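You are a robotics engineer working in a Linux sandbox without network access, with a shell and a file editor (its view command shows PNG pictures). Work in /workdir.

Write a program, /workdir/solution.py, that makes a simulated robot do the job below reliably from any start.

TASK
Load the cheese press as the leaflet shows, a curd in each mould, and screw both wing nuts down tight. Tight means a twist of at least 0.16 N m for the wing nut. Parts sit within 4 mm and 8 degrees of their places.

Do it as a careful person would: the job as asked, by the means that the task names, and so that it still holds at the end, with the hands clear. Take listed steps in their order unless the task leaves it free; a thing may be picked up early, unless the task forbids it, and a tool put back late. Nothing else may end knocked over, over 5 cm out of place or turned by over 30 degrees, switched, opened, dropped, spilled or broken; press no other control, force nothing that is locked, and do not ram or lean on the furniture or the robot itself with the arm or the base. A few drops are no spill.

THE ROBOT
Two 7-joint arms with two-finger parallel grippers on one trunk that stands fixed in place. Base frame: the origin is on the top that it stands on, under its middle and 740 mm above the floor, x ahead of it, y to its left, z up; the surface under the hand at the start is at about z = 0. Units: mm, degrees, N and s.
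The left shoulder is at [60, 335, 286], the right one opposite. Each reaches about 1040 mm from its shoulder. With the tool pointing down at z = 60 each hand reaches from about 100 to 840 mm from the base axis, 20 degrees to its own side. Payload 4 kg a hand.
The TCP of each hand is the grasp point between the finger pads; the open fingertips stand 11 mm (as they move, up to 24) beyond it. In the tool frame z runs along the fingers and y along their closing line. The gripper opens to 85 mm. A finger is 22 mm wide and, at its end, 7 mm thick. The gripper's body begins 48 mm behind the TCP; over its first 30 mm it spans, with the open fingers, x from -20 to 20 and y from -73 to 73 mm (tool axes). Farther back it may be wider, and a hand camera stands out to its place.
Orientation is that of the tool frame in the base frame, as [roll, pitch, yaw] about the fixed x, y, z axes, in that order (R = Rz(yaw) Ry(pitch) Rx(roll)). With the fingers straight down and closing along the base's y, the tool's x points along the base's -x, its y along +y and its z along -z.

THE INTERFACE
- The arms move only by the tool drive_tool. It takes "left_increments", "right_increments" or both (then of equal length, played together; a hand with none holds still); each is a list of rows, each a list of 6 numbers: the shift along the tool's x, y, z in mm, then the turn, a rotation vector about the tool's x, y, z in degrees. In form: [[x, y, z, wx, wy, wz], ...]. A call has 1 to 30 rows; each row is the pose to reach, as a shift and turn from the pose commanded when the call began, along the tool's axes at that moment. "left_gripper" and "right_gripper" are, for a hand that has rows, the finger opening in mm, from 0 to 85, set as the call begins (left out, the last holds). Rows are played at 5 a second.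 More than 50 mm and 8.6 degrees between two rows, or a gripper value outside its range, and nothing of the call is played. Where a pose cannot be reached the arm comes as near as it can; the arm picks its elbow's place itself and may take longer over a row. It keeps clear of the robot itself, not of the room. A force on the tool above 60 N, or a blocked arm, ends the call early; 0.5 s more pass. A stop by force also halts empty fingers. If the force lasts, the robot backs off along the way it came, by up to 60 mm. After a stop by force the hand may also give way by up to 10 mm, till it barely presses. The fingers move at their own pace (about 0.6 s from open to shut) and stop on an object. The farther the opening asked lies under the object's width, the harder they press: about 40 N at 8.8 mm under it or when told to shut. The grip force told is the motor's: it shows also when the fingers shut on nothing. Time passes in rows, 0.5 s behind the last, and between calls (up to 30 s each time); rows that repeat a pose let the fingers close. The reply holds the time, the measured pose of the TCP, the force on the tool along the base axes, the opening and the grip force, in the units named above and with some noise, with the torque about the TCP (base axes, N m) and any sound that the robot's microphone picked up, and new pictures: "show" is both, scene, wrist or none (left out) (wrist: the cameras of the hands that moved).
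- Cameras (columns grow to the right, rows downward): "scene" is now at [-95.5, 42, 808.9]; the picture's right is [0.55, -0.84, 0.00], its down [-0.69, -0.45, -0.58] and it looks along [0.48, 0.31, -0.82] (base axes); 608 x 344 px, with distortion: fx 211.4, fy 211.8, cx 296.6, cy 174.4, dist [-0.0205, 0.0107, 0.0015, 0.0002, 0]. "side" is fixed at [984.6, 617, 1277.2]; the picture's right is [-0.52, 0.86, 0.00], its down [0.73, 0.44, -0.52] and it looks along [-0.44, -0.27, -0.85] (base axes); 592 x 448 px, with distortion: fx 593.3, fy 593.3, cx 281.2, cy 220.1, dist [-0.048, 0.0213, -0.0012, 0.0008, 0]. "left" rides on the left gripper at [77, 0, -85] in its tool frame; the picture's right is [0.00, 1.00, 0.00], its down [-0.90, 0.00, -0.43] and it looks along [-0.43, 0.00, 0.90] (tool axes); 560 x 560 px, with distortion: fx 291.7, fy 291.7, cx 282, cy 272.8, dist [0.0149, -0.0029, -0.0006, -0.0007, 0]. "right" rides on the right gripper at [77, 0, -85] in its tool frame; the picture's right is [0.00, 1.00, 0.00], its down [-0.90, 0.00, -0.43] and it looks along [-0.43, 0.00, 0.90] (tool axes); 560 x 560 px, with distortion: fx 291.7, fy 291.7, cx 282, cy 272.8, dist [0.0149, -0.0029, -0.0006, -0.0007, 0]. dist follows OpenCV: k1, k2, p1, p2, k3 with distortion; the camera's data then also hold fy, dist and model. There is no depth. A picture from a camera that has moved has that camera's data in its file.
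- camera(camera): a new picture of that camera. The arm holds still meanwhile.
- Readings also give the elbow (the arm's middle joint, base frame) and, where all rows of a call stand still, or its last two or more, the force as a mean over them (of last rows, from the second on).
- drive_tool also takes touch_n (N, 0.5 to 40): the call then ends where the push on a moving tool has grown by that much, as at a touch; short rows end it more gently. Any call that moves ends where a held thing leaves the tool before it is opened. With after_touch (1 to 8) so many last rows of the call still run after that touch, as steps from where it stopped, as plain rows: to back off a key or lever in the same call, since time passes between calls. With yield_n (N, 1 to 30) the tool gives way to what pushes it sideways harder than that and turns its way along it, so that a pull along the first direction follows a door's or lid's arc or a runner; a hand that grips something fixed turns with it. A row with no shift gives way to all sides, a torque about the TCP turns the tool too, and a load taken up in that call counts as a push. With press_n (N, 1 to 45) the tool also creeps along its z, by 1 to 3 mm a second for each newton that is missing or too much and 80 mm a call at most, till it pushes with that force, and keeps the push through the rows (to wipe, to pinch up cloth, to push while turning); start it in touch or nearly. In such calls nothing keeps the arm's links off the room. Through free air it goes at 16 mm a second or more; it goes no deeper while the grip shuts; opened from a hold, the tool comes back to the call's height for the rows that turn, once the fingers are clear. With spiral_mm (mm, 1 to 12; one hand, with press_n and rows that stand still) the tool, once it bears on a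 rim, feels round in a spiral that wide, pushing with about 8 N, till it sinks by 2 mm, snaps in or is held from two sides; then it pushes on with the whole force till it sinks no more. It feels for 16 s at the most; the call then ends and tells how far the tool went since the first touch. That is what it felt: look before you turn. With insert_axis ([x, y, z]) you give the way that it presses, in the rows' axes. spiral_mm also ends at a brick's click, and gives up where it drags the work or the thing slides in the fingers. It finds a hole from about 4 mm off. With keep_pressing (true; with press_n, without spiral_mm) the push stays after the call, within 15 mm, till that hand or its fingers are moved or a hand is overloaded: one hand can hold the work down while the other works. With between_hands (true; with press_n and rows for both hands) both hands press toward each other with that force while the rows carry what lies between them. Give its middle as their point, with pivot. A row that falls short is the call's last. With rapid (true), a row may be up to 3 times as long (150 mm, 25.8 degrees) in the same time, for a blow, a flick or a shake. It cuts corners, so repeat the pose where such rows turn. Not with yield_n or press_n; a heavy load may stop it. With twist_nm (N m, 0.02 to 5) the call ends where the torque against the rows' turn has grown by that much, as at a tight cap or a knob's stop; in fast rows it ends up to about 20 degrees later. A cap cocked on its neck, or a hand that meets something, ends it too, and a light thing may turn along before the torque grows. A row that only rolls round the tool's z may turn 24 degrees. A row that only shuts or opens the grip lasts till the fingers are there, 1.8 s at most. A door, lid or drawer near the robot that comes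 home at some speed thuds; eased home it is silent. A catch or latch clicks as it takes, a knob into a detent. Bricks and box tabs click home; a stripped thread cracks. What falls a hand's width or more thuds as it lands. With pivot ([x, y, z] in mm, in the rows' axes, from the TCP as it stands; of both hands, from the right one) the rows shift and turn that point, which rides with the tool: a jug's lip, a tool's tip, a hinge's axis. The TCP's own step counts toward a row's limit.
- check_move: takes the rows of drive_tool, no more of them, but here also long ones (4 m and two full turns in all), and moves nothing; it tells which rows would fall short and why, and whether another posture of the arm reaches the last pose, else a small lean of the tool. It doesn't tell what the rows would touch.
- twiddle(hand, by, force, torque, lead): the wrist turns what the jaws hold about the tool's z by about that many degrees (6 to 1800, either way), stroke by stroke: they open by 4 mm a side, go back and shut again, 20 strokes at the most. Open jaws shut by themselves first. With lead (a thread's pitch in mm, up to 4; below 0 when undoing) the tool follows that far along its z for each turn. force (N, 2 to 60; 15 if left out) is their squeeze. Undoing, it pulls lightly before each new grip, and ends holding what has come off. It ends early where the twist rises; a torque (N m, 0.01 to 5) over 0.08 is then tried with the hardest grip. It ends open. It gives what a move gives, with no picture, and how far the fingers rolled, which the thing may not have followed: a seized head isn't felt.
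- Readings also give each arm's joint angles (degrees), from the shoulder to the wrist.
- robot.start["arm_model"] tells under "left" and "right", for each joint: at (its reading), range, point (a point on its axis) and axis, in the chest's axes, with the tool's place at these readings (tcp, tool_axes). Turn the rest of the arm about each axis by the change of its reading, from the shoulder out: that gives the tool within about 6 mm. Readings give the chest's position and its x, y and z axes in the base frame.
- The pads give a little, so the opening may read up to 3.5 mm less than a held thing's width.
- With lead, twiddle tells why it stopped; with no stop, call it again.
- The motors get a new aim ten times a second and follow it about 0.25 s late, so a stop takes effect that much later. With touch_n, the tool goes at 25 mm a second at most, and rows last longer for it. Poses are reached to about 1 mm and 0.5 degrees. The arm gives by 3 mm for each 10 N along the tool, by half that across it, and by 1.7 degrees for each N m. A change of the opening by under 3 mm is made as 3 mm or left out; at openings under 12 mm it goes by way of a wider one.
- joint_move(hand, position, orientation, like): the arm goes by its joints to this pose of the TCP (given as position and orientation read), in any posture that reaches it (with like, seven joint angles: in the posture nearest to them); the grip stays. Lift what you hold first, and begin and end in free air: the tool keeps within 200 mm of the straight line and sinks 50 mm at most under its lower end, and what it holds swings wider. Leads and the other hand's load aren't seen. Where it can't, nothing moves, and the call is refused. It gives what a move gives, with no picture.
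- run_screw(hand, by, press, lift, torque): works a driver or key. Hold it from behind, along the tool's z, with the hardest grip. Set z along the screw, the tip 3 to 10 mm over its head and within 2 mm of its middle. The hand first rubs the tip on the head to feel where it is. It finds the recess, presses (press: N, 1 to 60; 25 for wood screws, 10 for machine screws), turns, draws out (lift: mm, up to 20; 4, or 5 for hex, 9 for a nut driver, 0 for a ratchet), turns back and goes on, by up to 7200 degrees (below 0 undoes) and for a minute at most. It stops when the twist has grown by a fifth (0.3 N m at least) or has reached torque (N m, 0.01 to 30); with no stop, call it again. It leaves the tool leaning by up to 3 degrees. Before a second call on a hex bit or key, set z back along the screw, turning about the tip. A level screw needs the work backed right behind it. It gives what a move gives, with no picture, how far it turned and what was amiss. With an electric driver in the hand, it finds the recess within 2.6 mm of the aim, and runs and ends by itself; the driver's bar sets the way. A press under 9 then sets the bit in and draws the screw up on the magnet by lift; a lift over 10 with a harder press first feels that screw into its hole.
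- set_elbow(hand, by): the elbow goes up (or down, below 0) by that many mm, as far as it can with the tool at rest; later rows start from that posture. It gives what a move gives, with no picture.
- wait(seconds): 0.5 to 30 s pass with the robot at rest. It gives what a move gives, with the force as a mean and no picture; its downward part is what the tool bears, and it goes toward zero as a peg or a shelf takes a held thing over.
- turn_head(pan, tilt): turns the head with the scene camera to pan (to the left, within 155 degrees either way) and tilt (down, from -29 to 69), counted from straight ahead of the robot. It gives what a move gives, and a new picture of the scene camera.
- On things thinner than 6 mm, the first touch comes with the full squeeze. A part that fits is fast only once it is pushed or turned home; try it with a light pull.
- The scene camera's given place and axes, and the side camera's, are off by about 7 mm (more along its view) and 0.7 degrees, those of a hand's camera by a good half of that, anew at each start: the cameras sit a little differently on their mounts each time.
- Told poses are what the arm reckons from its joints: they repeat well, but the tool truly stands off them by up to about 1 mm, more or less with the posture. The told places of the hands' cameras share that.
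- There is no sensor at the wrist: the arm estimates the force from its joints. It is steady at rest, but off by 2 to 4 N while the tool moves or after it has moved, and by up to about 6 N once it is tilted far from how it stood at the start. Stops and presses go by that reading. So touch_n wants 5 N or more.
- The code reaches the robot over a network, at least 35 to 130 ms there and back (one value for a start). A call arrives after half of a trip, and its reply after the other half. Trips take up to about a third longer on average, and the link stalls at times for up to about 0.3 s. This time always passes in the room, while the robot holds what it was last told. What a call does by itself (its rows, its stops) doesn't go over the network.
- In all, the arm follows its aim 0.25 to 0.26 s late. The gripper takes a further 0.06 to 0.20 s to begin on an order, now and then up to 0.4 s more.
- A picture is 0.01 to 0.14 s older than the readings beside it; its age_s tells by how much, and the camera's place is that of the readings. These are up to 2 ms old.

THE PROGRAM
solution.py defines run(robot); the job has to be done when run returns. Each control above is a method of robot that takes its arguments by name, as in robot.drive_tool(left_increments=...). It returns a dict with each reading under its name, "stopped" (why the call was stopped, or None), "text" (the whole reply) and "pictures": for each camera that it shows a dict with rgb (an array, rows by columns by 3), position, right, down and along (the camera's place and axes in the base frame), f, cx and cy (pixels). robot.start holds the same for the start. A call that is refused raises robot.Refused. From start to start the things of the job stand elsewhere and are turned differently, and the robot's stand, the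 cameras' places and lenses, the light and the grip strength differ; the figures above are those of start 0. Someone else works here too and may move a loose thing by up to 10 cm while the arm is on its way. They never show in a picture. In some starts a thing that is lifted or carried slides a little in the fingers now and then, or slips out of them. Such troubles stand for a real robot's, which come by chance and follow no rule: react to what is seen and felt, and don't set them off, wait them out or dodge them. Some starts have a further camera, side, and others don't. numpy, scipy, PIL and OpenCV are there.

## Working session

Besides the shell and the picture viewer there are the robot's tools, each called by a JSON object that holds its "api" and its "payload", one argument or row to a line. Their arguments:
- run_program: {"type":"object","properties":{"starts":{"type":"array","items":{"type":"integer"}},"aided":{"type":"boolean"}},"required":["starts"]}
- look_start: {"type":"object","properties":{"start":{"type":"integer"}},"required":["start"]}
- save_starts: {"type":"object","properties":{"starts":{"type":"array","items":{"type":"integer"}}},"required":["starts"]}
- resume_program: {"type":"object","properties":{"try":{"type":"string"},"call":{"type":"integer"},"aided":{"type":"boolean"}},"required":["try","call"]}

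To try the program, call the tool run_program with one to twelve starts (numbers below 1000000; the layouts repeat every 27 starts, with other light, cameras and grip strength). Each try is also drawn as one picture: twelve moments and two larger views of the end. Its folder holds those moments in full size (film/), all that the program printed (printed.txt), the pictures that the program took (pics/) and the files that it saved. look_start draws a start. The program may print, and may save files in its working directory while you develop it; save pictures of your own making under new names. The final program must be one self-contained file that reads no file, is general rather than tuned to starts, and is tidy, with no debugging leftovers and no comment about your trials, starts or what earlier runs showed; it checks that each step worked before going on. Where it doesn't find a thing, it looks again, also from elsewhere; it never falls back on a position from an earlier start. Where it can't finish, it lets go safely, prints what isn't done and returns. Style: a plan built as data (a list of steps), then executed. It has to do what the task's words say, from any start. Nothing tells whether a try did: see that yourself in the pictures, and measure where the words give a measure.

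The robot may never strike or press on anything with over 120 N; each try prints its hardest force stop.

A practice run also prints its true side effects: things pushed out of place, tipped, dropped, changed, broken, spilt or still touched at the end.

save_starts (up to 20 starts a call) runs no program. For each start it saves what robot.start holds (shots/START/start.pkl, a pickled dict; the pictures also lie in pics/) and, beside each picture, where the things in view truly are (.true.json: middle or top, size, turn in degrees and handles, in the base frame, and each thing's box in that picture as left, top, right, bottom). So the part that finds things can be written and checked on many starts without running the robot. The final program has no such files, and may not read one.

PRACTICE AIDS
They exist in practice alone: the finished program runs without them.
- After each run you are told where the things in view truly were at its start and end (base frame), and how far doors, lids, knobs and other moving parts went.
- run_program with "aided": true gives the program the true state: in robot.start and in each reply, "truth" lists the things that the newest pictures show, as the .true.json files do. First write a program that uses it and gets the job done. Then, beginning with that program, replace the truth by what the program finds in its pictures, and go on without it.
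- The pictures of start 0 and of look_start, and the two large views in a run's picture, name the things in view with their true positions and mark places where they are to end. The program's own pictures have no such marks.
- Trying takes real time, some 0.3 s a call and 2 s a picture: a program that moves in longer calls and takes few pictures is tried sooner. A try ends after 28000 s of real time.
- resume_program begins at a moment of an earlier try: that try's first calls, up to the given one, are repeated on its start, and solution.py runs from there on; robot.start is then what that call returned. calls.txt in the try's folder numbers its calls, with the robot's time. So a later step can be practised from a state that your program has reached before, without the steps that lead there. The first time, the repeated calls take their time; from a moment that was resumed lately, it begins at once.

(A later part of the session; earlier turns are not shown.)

```bash
cd /workdir && ls && cat build.sh && wc -l src/*.py
```

```text
bm.py
bs.py
build.sh
cal1.py
cam.py
cg.py
crops.py
cu.py
dbg1.py
dbg2.py
dev.py
drop.py
e1.py
ed.py
ex.py
exlib.py
exp1.py
exp2.py
force.py
gl.py
gp.py
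hook.py
ih.py
ih2.py
ih3.py
inject.py
ins.py
lay.py
lay2.py
lg.sh
mo.py
mont.py
mv.py
ok.py
par.sh
pics
resume.py
rf.py
runs
shots
sl.py
solution.py
src
src_039
src_old22
st.py
start0
stat1.py
stat2.py
sv.py
t109.py
t_survey.py
tp1.py
tp2.py
tr.py
tsp.py
tsp2.py
tsp3.py
tv1.py
tv2.py
tv3.py
tv4.py
tv5.py
tv6.py
tv7.py
tv8.py
tz.py
ud.py
v
#!/bin/sh
# build.sh [extra files]: concatenates the sources into solution.py
cd /workdir && cat src/*.py "$@" > solution.py
   126 src/a_head.py
   225 src/b_arm.py
   230 src/c_shapes.py
   328 src/d_vision.py
   252 src/e_scene.py
   636 src/f_plan.py
   161 src/g_bench.py
   369 src/h_job.py
  2327 total
```

```bash
cd /workdir && ls -d runs/* 2>/dev/null | tail -25; ls -d */ | head -30; cat lg.sh; cat ok.py
```

```text
runs/039_start113
runs/039_start115
runs/039_start116
runs/039_start48
runs/039_start98
runs/040_start109
runs/040_start117
runs/040_start118
runs/040_start119
runs/040_start120
runs/040_start121
runs/040_start122
runs/040_start123
runs/040_start124
runs/040_start125
runs/041_start124
runs/041_start126
runs/041_start127
runs/041_start128
runs/041_start129
runs/041_start130
runs/041_start131
runs/041_start132
runs/041_start133
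runs/041_start134
pics/
runs/
shots/
src/
src_039/
src_old22/
start0/
v/
#!/bin/sh
# lg.sh run from to [grep]
awk "/$2/{p=1} p&&/$3/{exit} p" runs/$1/log.txt | grep -E "${4:-.}" | sed -E 's/^\[([0-9]*) (p[0-9]*) [0-9]*s\]/\1\2/; s/ +/ /g; s/stopped in row//; s/the force on the tool changed by as.* z/touch/' | cut -c1-170
# ok.py NNN : summary of a batch from logs
import glob,sys,re
for r in sorted(glob.glob(f'runs/{sys.argv[1]}_*')):
    P=open(r+'/printed.txt').read().strip().split('\n'); print(r[5:],len(P)-1,P[-1][:60])
```

```bash
cd /workdir && cat src/a_head.py src/g_bench.py
```

```text
"""Load the cheese press and screw both wing nuts down.

The job is a list of steps (PLAN). For each step a part is found with the hand cameras, picked,
stood up or passed on by way of the table where that is needed, fitted, and then checked.
Units are mm, degrees, N and s; places are in the robot's base frame.
"""
from contextlib import contextmanager, suppress
from copy import copy
from dataclasses import dataclass, replace
from functools import cached_property
from itertools import product

import cv2
import numpy as np
from scipy.spatial.transform import Rotation

UP = np.array([0.0, 0.0, 1.0])


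class Trouble(Exception):
    """A move or a step did not go as planned."""


class Dropped(Trouble):
    """The part is no longer between the fingers."""


class Blocked(Trouble):
    """An arm cannot follow its way."""


class Lost(Trouble):
    """A thing is nowhere to be seen on the table."""


# ---------------------------------------------------------------- geometry

def wrap(angle):
    return (angle + 180.0) % 360.0 - 180.0


def unit(v):
    return v / np.maximum(np.linalg.norm(v, axis=-1, keepdims=True), 1e-9)


def level(angle):
    """The horizontal unit vector with this bearing."""
    a = np.radians(angle)
    return np.stack([np.cos(a), np.sin(a), np.zeros_like(a)], -1)


def bearing(v):
    return np.degrees(np.arctan2(v[..., 1], v[..., 0]))


def turn(vector):
    """The rotation matrix of a rotation vector in degrees."""
    return Rotation.from_rotvec(np.array(vector, float), degrees=True).as_matrix()


def swing(a, b):
    """The rotation vector in degrees that takes one unit vector to another."""
    normal = np.cross(a, b)
    return unit(normal) * np.degrees(np.arctan2(np.linalg.norm(normal), a @ b))


def angle_between(a, b):
    return float(np.degrees(Rotation.from_matrix(a.T @ b).magnitude()))


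def pose_of(position=(0, 0, 0), rotation=np.eye(3)):
    pose = np.eye(4)
    pose[:3, :3], pose[:3, 3] = rotation, position
    return pose


def inverse(pose):
    return pose_of(-pose[:3, :3].T @ pose[:3, 3], pose[:3, :3].T)


def carry(pose, points):
    return np.asarray(points, float) @ pose[:3, :3].T + pose[:3, 3]


def shifted(pose, by):
    """The pose or poses, shifted by one vector or by many."""
    by = np.asarray(by, float)
    moved = np.broadcast_to(pose, np.broadcast_shapes(pose.shape[:-2], by.shape[:-1]) + (4, 4)).copy()
    moved[..., :3, 3] += by
    return moved


def nudged(pose, about, step):
    """The pose, shifted by step[:3] and turned by step[3:] about a point."""
    rotation = turn(step[3:])
    return pose_of(about + step[:3] + rotation @ (pose[:3, 3] - about), rotation @ pose[:3, :3])


def tool_axes(heading, lean):
    """Tool axes with a level closing line. The camera stands out toward the heading, and the
    fingers point that way by the lean."""
    heading, lean = np.broadcast_arrays(np.asarray(heading, float), np.radians(lean))
    ahead, c, s = level(heading), np.cos(lean)[..., None], np.sin(lean)[..., None]
    return np.stack([ahead * c + UP * s, level(heading - 90), ahead * s - UP * c], -1)


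def tool_pose(position, heading, lean=0.0):
    return pose_of(position, tool_axes(heading, lean))


def heading_and_lean(pose):
    return float(wrap(bearing(pose[:3, 1]) + 90)), float(np.degrees(np.arctan2(pose[2, 0], -pose[2, 2])))


def fingertip(opening):
    """How far the fingertips stand beyond the TCP at this opening."""
    return 11 + 0.93 * (np.sqrt(57.15 ** 2 - (opening / 2 - 4.9) ** 2) - 43)


def straight(start, end, step=45.0, turn_step=8.0):
    """Poses on the straight way from start (left out) to end."""
    shift = end[:3, 3] - start[:3, 3]
    spin = Rotation.from_matrix(end[:3, :3] @ start[:3, :3].T).as_rotvec(degrees=True)
    count = int(max(1, np.ceil(np.linalg.norm(shift) / step), np.ceil(np.linalg.norm(spin) / turn_step)))
    return [pose_of(start[:3, 3] + shift * t, turn(spin * t) @ start[:3, :3]) for t in np.arange(1, count + 1) / count]

# ---------------------------------------------------------------- travelling, looking and searching

# Wrist radius, azimuth toward the other arm, twist and lean of the views from which the table is surveyed.
SURVEY = [(380, -35, 0, 0), (400, -30, -70, 15), (470, -30, 0, 25), (470, -4, 0, 25), (470, 22, 0, 25),
          (560, 0, 0, 40), (560, 25, 0, 40), (450, 48, 0, 25), (380, 68, 0, 0), (400, 35, 110, 0),
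          (380, 38, 0, 0), (400, 35, -100, 0), (380, 0, 0, 0)]
# Further views, far across, for an arm that has to look for both.
ACROSS = [(600, 45, 0, 20), (600, 50, -45, 45), (600, 66, 0, 45), (600, 66, -50, 20), (600, 66, 50, 20)]
SURVEY_HEIGHT, SEARCH_HEIGHT = 315.0, 265.0


class Bench:
    """The arms and cameras at the table. One arm works at a time, while the other is parked."""

    def __init__(self, robot):
        self.link = Link(robot)
        self.arms = [Arm(self.link, side) for side in ("left", "right")]
        self.eyes = {"scene": Eye(7, 0.7), **{arm.side: Eye(3, 0.4, arm.blind) for arm in self.arms}}
        self.scene = Scene([arm.shoulder for arm in self.arms])
        self.planner = Planner(self.scene, self.arms)
        self.working = self.arms[0]
        self.grasp = None       # how the working hand holds its part
        self.astray = None      # a thing that was not where it should be
        self.vouched = None     # a thing that a search has found where it had been missed

    def look(self):
        """A new view from the working hand."""
        arm = self.working
        view = View(self.link.call("camera", camera=arm.side)["pictures"][arm.side], self.eyes[arm.side], arm.pose)
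        if self.grasp:
            view.load = [Thing(self.grasp.part.kind, arm.pose @ self.grasp.held)]
        return view

    def travel(self, arm, goal, opening=None):
        """Takes the hand to the goal by a free way, with what it holds."""
        if arm is not self.working:
            self.park()
            self.working = arm
        grasp = self.grasp
        opening = grasp.hold.width if grasp else opening or arm.opening
        try:
            poses = self.way_to(goal, opening)
            cramped = opening > arm.opening and self.planner.room(arm, [arm.aim, *poses], opening).min() < 0
            arm.cruise(poses, None if grasp or cramped else opening)
        except Blocked:
            self.planner.shun(arm, goal)
            raise
        if cramped and not grasp:
            arm.grip(opening)

    def way_to(self, goal, opening):
        """A way that the working arm can follow. An empty hand first goes to its parking place where that helps."""
        arm, grasp = self.working, self.grasp
        if not grasp:
            with suppress(Blocked):
                if arm.strain() < 30:
                    return arm.checked(self.planner.route(arm, arm.aim, goal, opening))
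            self.park()
        return arm.checked(self.planner.route(arm, arm.aim, goal, opening, grasp and grasp.load))

    def rise(self, height):
        """Lifts the working hand straight up toward this height, as far as there is room."""
        arm = self.working
        lift = self.planner.headroom(arm, arm.aim, arm.opening, height - arm.aim[2, 3])
        if lift > 0:
            arm.move(shifted(arm.aim, lift * UP), 25)

    def park(self):
        """Takes the working arm out of the way and restores its posture."""
        arm = self.working
        if np.linalg.norm(arm.aim[:3, 3] - arm.parking[:3, 3]) > 10:
            try:
                arm.cruise(self.planner.route(arm, arm.aim, arm.parking, arm.opening))
            except Trouble:
                arm.play(straight(arm.aim, shifted(arm.aim, max(0, SURVEY_HEIGHT - arm.aim[2, 3]) * UP), 25), touch_n=12)
                if arm.aim[2, 3] < SEARCH_HEIGHT:
                    raise
                arm.swing_to(arm.parking)
        for _ in range(6 * (arm.strain() > 12)):
            with suppress(Trouble):
                return arm.swing_to(arm.parking)

    def round_of_views(self, twist=0.0):
        """Views from high over the whole table, as far as it is seen to reach."""
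        views, arms = [], [arm for arm in self.arms if not arm.blind]
        for arm in arms:
            self.park()
            self.working, first = arm, len(views)
            for radius, azimuth, turned, lean in SURVEY if len(arms) > 1 else SURVEY[:7] + ACROSS + SURVEY[7:]:
                pose = arm.from_polar([radius, -arm.mirror * azimuth, SURVEY_HEIGHT, -arm.mirror * (turned + twist), lean])
                if len(views) > first:
                    chart = Chart(views, *TABLE_BOUNDS, self.scene.robot, cell=10)
                    if chart.at(chart.inside_table(), pose[:3, 3]) < -40:
                        continue
                if self.planner.room(arm, pose, 85) > 0:
                    arm.play(arm.arc(arm.aim, pose), 85, rest=2)
                    views.append(self.look())
            arm.play(arm.arc(arm.aim, arm.parking))
        return views

    def survey(self):
        """Finds the press and all its parts."""
        for arm in self.arms:
            arm.move(shifted(arm.aim, max(0, 370 - arm.aim[2, 3]) * UP))
            arm.swing_to(arm.parking)
        views = [View(self.link.call("turn_head", pan=0, tilt=60)["pictures"]["scene"], self.eyes["scene"])]
        for twist in (0, 35):
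            views += self.round_of_views(twist)
            self.scene.take_stock(views, self.eyes.values())
            if not self.scene.missing():
                break
        if not self.scene.of(BASE):
            raise Lost("the press base was not found")
        self.scene.placed["base"] = self.scene.of(BASE)[0]

    def views_of(self, point, count):
        """Views of a place from different sides."""
        views = []
        for arm, pose in self.planner.viewpoints(point, self.working, max(SEARCH_HEIGHT, point[2] + 75)):
            if len(views) < count and all(view.pose[:3, 2] @ pose[:3, :3] @ CAMERA[1] < 0.87 for view in views):
                with suppress(Trouble):
                    self.travel(arm, pose, 85)
                    views.append(self.look())
        return views

    def find(self, kind, around, instead=None):
        """Looks for a thing, first round a place and then ever farther."""
        self.rise(SEARCH_HEIGHT)
        views = []
        for stage, (radius, least) in enumerate([(160, 0.35), (330, 0.3), (900, 0.25), (900, 0)]):
            if stage == 0:
                views += self.views_of(around, 3)
            elif stage == 1:
                places = around * [1, 1, 0] + 170 * level(np.arange(0, 360, 72))
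                views += [view for place in places[self.scene.on_table(places) > 0] for view in self.views_of(place, 1)]
            else:
                views += self.round_of_views(35 * (stage - 2))
            found = self.scene.search(kind, views, around, radius, instead)
            if found and merit(found) > least:
                return found
        raise Lost(f"the {kind.name} was not found")

    def doubt(self, thing):
        """Notes that a thing was not met where it was expected."""
        self.astray = thing
        self.scene.missed.append(replace(thing))

    def miss(self, thing):
        """Breaks off because a view doesn't show the thing, unless several views have just shown it there."""
        if thing is not self.vouched and not self.working.blind:
            self.doubt(thing)
            raise Trouble(f"the {thing.kind.name} is not where it was")

    def track_down(self, thing):
        """Finds a thing that is no longer where it was."""
        found = self.find(thing.kind, thing.middle, thing)
        self.astray, self.vouched = None, thing if np.linalg.norm(found.middle - thing.middle) < 3 else None
        self.scene.relocate(thing, found.pose)
        self.scene.lay_flat(thing)
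```

```bash
cd /workdir && cat src/h_job.py
```

```text
# ---------------------------------------------------------------- handling the parts

# How a part may have moved in the fingers, on its way or in a try that failed: mm ahead, mm down, degrees round the
# pads, and by how much that has to fit the picture better than no move.
SLID = [*[(0, down, 0, 0.1) for down in (3, 6, 9, 12)], *[(ahead, 0, 0, 0.2) for ahead in (-8, -4, 4, 8)]]
BUMPED = [*[(0, down, 0, 0.18) for down in (-4, 4, 8)], *[(ahead, 0, 0, 0.08) for ahead in (-3, 3)]]
SWUNG = [(0, 0, angle, 0.08) for angle in (-18, -12, -6, 6, 12, 18)]
# Where a part is offered to its place, one try after the other: mm ahead and mm sideways.
OFFERS = [(0, 0), (0, 0), (1.8, 0), (-1.8, 0), (0, 1.8), (0, -1.8)]
# A part that bears on a rim is rubbed once round a circle of these radii and then in a spiral back to the middle.
RUBS = (2.8, 4.0)
SPIRAL = np.minimum(np.linspace(2, 0, 28), 1)[:, None] * level(30 * np.arange(28))


def seen_in_hand(load, view, moves):
    """The pose of a held part in the tool's axes, as the hand's camera shows it."""
    close = view.from_tool()
    axes = np.array([np.cross(close.up, [0, 1, 0]), [0, 1, 0], -close.up]).T
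    overhang = np.sign(load.middle[1]) * (abs(load.middle[1]) > 20)     # a part held by its edge sags as it slides
    play, pivot = 0.18 if load.kind.radius < 50 else FIXED, (load.kind.radius / 100) ** 2
    tries = []
    for ahead, down, angle, handicap in [(0, 0, 0, 0), *moves]:
        pose = nudged(load.pose, load.middle, np.r_[axes @ [ahead, 0, down], axes @ [overhang * down / 2, 0, 0]])
        pads = min(load.middle[2], 12) * UP
        seen = replace(load, pose=nudged(pose, pads, np.array([0, 0, 0, 0, angle, 0])))
        slack = (FIXED, 0.3, 3) if down else (3 if ahead else play, 0.3, FIXED)
        fit([seen], [close], (), (*slack, 1 if overhang else FIXED, 2 if angle else pivot, FIXED), (8, 5, 3, 2), axes=axes)
        if not handicap or np.abs(seen.corners - load.corners).max() > 1.5:
            tries.append(replace(seen, score=seen.score - handicap))
    return max(tries, key=merit).pose


class Hands(Bench):
    """Picks parts up, sets them down and fits them."""

    def holding(self):
        arm, hold = self.working, self.grasp.hold
        return arm.grips() and min(0.65 * hold.width - 0.5, hold.shut + 3) < arm.width < hold.width + 4

    def lower(self, goal, touch=7.0, slowly=0.0):
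        """Goes down to the goal, feeling its way, the first stretch slowly. Returns how far over it the hand was stopped."""
        arm, height = self.working, np.inf
        while height - arm.aim[2, 3] > 1.5:
            height = arm.aim[2, 3]
            between = shifted(goal, max(0, height - slowly - goal[2, 3]) * UP)
            stopped = arm.play(straight(arm.aim, between, 1.25) + straight(between, goal, 5), touch_n=touch)
            if stopped and self.grasp and not self.holding():
                raise Dropped("it slipped out of the fingers")
            if not stopped or arm.aim[2, 3] < goal[2, 3] + 1:
                break
        return arm.aim[2, 3] - goal[2, 3]

    def approach(self, grasp):
        """Hovers over the part and looks at it twice on the way. Returns the grasp for the part as it is seen."""
        arm, part, views = grasp.arm, grasp.part, []
        self.travel(arm, self.planner.lookout(grasp), grasp.opening)
        for next_height in (HOVER, grasp.depth):
            views.append(self.look())
            before = part.pose
            if self.scene.refine(part, views[-1:], (8, 5, 3, 2)):
                self.scene.refine(part, views)
                grasp = grasp.following(before)
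            else:
                part.pose = before
                self.miss(part)
            arm.move(shifted(grasp.pose, next_height * UP), 20)
        return grasp

    def pick(self, grasp):
        """Grips the part."""
        arm, grasp = grasp.arm, self.approach(grasp)
        if self.vouched is grasp.part:
            self.vouched = None
        arm.settle()
        soft = grasp.part.kind is CURD
        if self.lower(shifted(grasp.pose, -2 * soft * UP)) < 2.5:
            arm.settle()
            (arm.grip_softly if soft else arm.grip)(grasp.hold.shut)
            self.grasp = grasp
            if self.holding():
                return self.scene.things.remove(grasp.part)
            self.grasp = None
            arm.grip(grasp.opening)
        self.planner.shun(arm, grasp.pose)
        arm.move(shifted(grasp.pose, HOVER * UP), 15)
        self.doubt(grasp.part)
        raise Trouble("the fingers did not get hold of it")

    def let_go(self, lift):
        """Opens the fingers, notes where the part was left and goes straight up."""
        arm, grasp = self.working, self.grasp
        grasp.part.pose = arm.pose @ grasp.held
        self.scene.things.append(grasp.part)
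        self.grasp = None
        arm.grip(grasp.release)
        arm.play(straight(arm.aim, shifted(arm.aim, lift * UP), 12))

    def set_down(self, goal):
        """Sets the held part on the table."""
        part = self.grasp.part
        self.travel(self.working, shifted(goal, LIFT * UP))
        self.lower(goal)
        self.let_go(HOVER)
        if part.tilt < 50:
            part.pose = part.kind.resting(UPRIGHT, *part.middle[:2], bearing(part.pose[:3, 0]))

    def lift(self):
        """Lifts the gripped part clear of what it lies on."""
        arm = self.working
        arm.play(straight(arm.aim, shifted(arm.aim, LIFT * UP), 10))
        if not self.holding():
            raise Dropped("it slipped out of the fingers")

    def drag(self, move):
        """Draws the held part over the table."""
        arm = self.working
        arm.play(straight(arm.aim, move @ arm.aim, 8, 2), touch_n=12)
        self.let_go(HOVER)

    def take_aim(self, step, goal, moves):
        """Hovers where the held part is seen to be in line with its place. Returns the pose at which it is in."""
        arm, grasp = self.working, self.grasp
        for _ in range(3):
            if not self.holding():
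                raise Dropped("it slipped out of the fingers")
            view = self.look()
            if step.kind is not SPRING:     # a coil looks the same at any depth in the fingers
                grasp.held = seen_in_hand(grasp.load, view, moves)
                view.load = [Thing(step.kind, view.tool @ grasp.held)]
            if not self.scene.fit_press([view], self.scene.placed[step.onto]):
                self.miss(self.scene.placed["base"])
            goal, before = self.planner.aimed(step, grasp, goal), goal
            if np.linalg.norm(goal[:3, 3] - before[:3, 3]) < 2.2 and angle_between(goal[:3, :3], before[:3, :3]) < 1.5:
                break
            arm.move(shifted(goal, step.over * UP), 10)
        return goal

    def insert(self, step, goal):
        """Brings the held part over its place, works it in and lets go."""
        arm = self.working
        self.travel(arm, shifted(goal, step.over * UP))
        for number, (ahead, sideways) in enumerate(OFFERS if step.kind is NUT else OFFERS[:4]):
            may_swing = step.kind is BAR or (number and step.kind is not NUT)
            goal = self.take_aim(step, goal, (BUMPED if number else SLID) + (SWUNG if may_swing else []))
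            heading = heading_and_lean(goal)[0]
            went_in = self.offer(step, shifted(goal, ahead * level(heading) + sideways * level(heading + 90)))
            held_fast = not went_in and arm.play(straight(arm.aim, shifted(goal, step.over * UP), 5), touch_n=15)
            if went_in or held_fast:
                return self.let_go(goal[2, 3] + step.over + 15 - arm.aim[2, 3])
        raise Trouble("it would not go in")

    def offer(self, step, goal):
        """One try at getting the part in. Returns whether it is in, or may have fallen in."""
        try:
            if self.lower(shifted(goal, (step.entry - step.fall + 5) * UP)) < 1:
                self.working.settle()
            return self.start_thread(goal) if step.kind is NUT else self.feel_in(step, goal)
        except Dropped:
            return not self.holding()

    def feel_in(self, step, goal):
        """Lowers the part, and rubs it round wherever it is held up. Returns whether it came down to its place."""
        short, radii, doubt = self.lower(goal, slowly=10), list(RUBS), step.snug
        while radii and (doubt or short >= step.give):
            self.working.follow(shifted(goal, max(0, short - 1.5) * UP + radii[0] * SPIRAL))
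            short, before, doubt = self.lower(goal, step.push, slowly=5), short, False
            if before - short < 5:
                radii.pop(0)
        return short < step.give

    def start_thread(self, goal):
        """Sets the nut on the rod, gives it most of a turn and tries it with a light pull."""
        arm = self.working
        self.lower(shifted(goal, -4 * UP), 5, slowly=9)
        start, axis = arm.aim, (arm.aim @ self.grasp.held)[:3, 3]
        turns = np.arange(7.5, START_TURN + 1, 7.5)
        arm.play([nudged(start, axis, np.r_[np.zeros(5), -angle]) for angle in turns], press_n=5)
        eased, forces = shifted(arm.aim, 1.5 * UP), []
        for lift in (0, 3.5, 5.5, 7.5):
            arm.play([shifted(eased, lift * UP)], rest=3)
            forces.append(arm.reading("ft_force")[2])
            if forces[0] - forces[-1] > 7:
                arm.play([eased])
                return True
        arm.play(arm.arc(arm.aim, shifted(start, 7 * UP)))
        return False

    def run_down(self, nut, bottom):
        """Screws the nut down stroke by stroke, with the fingers astride its hub. Returns whether it came tight."""
        place = np.r_[nut.pose[:2, 3], ROD_TOP + 1 + fingertip(STRADDLE)]
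        arm, start = self.planner.turning_start(place, self.working)

        def hand():
            return wrap(start - 140 - heading_and_lean(arm.aim)[0]) + 140

        def wings():
            return (start - bearing(nut.pose[:3, 0]) + 10) % 180 - 10

        if arm is not self.working or np.linalg.norm(arm.aim[:2, 3] - place[:2]) > 10:
            self.travel(arm, tool_pose(place + 40 * UP, start - wings()), CLEAR_OF_WINGS)
        arm.move(tool_pose(place, start - hand()), 10, CLEAR_OF_WINGS)
        tight = False
        for _ in range(18):
            arm.aim = tool_pose(place, start - hand())
            arm.roll(wings() - hand(), 22)
            arm.grip(STRADDLE)
            stopped = arm.roll(STROKE - wings(), 20 if nut.pose[2, 3] > bottom + 2.7 else 8, twist_nm=0.35)
            twist = self.twist_on() if stopped else 0
            turned = hand() - WING_PLAY - wings()
            nut.pose = nudged(nut.pose, nut.middle, np.r_[0, 0, -PITCH * turned / 360, 0, 0, -turned])
            if twist > TIGHT:
                arm.roll(-10, 5, rest=3)
                tight = twist - arm.reading("wrist_torque")[2] > 2 * LEAST_TWIST
            arm.grip(CLEAR_OF_WINGS)
            if tight:
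                break
        arm.move(shifted(arm.aim, 45 * UP), 15)
        return tight

    def twist_on(self):
        """Turns on in small steps till the twist at rest says that the nut is tight. Returns that twist."""
        arm = self.working
        for _ in range(16):
            if arm.reading("wrist_torque")[2] > TIGHT:
                break
            arm.roll(1.5, 1.5, rest=3)
        return arm.reading("wrist_torque")[2]

    def empty_hand(self):
        """Sets down what the working hand still holds after a trouble."""
        for _ in range(3):
            if self.grasp and self.holding():
                with suppress(Trouble):
                    self.set_down(self.planner.anywhere(self.grasp))
        if self.grasp and self.holding():
            with suppress(Dropped):
                self.lower(shifted(self.working.aim, -hand_over_table(self.working.aim, self.grasp.release) * UP))
                self.let_go(HOVER)
        if self.grasp:
            self.working.grip(self.grasp.release)
            self.grasp = None


# ---------------------------------------------------------------- carrying out the plan

ATTEMPTS = 12


class Job(Hands):
    """Carries out the steps of a plan and checks each of them."""

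    def __init__(self, robot, plan):
        super().__init__(robot)
        self.plan, self.done = plan, set()

    @property
    def pending(self):
        return [step for step in self.plan if step not in self.done]

    def carry_out(self):
        self.survey()
        actions, attempts = {"fit": self.fit_part, "tighten": self.tighten}, dict.fromkeys(self.plan, 0)
        while self.pending:
            step = self.pending[0]
            attempts[step] += 1
            if attempts[step] > ATTEMPTS:
                raise Trouble(f"no way was found to {step}")
            try:
                if self.astray:
                    self.track_down(self.astray)
                if actions[step.action](step):
                    self.done.add(step)
                    self.vouched = None
            except Lost:
                raise
            except Trouble as trouble:
                print(f"{step}: {trouble}")
                self.empty_hand()

    def fit_part(self, step):
        """Takes a part to its place, or else to a spot from which it can be taken there. Returns whether it is in place."""
        if len(self.scene.of(step.kind)) < step.kind.count:
            self.scene.things.append(self.find(step.kind, self.working.aim[:3, 3] * [1, 1, 0]))
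            self.scene.lay_flat(self.scene.things[-1])
        option = self.planner.choose(step, self.scene.loose(step.kind))
        if not option:
            self.planner.shunned.clear()
            for part in self.scene.loose(step.kind):
                self.track_down(part)
            raise Trouble("no hand can take it as it lies")
        self.pick(option.grasp)
        if option.dragged:
            self.drag(option.goal @ inverse(option.grasp.pose))
            return False
        self.lift()
        if not option.final:
            self.set_down(option.goal)
            return False
        self.insert(step, option.goal)
        self.shake_down(step, option)
        if not self.in_place(step, option.grasp.part):
            raise Trouble("it does not sit at its place")
        self.scene.placed[step.name] = option.grasp.part
        return True

    def shake_down(self, step, option):
        """Jogs a part that may hang on the rods between the open fingers, till it is seen to be down."""
        arm, over = self.working, self.working.aim
        for reach in step.jogs:
            if self.seated(step, option.grasp.part, [self.look()]).score > 1.2 * step.sure:
                break
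            astride = self.planner.aimed(step, option.grasp, option.goal)
            arm.move(shifted(astride, (over[2, 3] - astride[2, 3]) * UP), 10)
            self.lower(shifted(astride, -4 * UP))
            arm.play(shifted(arm.aim, reach * np.sin(np.linspace(0, 4 * np.pi, 29))[:, None] * arm.aim[:3, 1]))
            arm.play(straight(arm.aim, shifted(arm.aim, (over[2, 3] - arm.aim[2, 3]) * UP), 12))

    def tighten(self, step):
        """Screws a nut down. Returns whether it is down and tight; a nut that has come off is fitted anew."""
        nut = self.scene.placed[step.name]
        if self.run_down(nut, step.z):
            return nut.pose[2, 3] < step.z + 2 or self.in_place(step, nut)
        if not self.in_place(step, nut):
            del self.scene.placed[step.name]
            self.done = {other for other in self.done if other.name != step.name}
        raise Trouble("it does not come tight")

    def seated(self, step, part, views):
        """The part, fitted to the views as if it sat at its place."""
        self.scene.fit_press(views, self.scene.placed["base"])
        seen = Thing(part.kind, pose_of(self.planner.seat(step)[:3, 3], turn(bearing(part.pose[:3, 0]) * UP)))
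        fit([seen], views, self.scene.besides(part), on_level(3, 10))
        return seen

    def near_place(self, step, part):
        seat = Thing(part.kind, self.planner.seat(step))
        return (np.linalg.norm(part.middle[:2] - seat.middle[:2]) < 4 and part.tilt < 8
                and abs(part.corners[:, 2].max() - seat.corners[:, 2].max()) < 3)

    def in_place(self, step, part):
        """Looks where the part has ended up, from more sides where one leaves a doubt. Returns whether it is in place."""
        views, others = [self.look()], self.scene.besides(part)
        seen = self.seated(step, part, views)
        if seen.score < step.sure or not self.near_place(step, seen):
            views += self.views_of(seen.middle, 2)
            seen = self.seated(step, part, views)
        if seen.score < step.sure:
            askew = right_way_round(rock(seen, views, others), views, others)
            boxed_in = step.kind is CURD and askew.middle[2] < seen.middle[2] + 4      # it has no room to lean
            seen = askew if askew.score > seen.score + 0.15 and not boxed_in else seen
        part.pose = seen.pose
        if seen.score < 0.7 * step.sure:
            self.track_down(part)
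        if not self.near_place(step, part):
            return False
        part.pose = pose_of([*part.middle[:2], self.planner.seat(step)[2, 3]], turn(bearing(part.pose[:3, 0]) * UP))
        return True


def run(robot):
    job = Job(robot, PLAN)
    try:
        job.carry_out()
        print("The press is loaded and both wing nuts are tight.")
    except Exception as trouble:
        print(f"Stopped: {trouble}. Not done: {', '.join(map(str, job.pending))}.")
    with suppress(Trouble):
        job.empty_hand()
        job.park()
```

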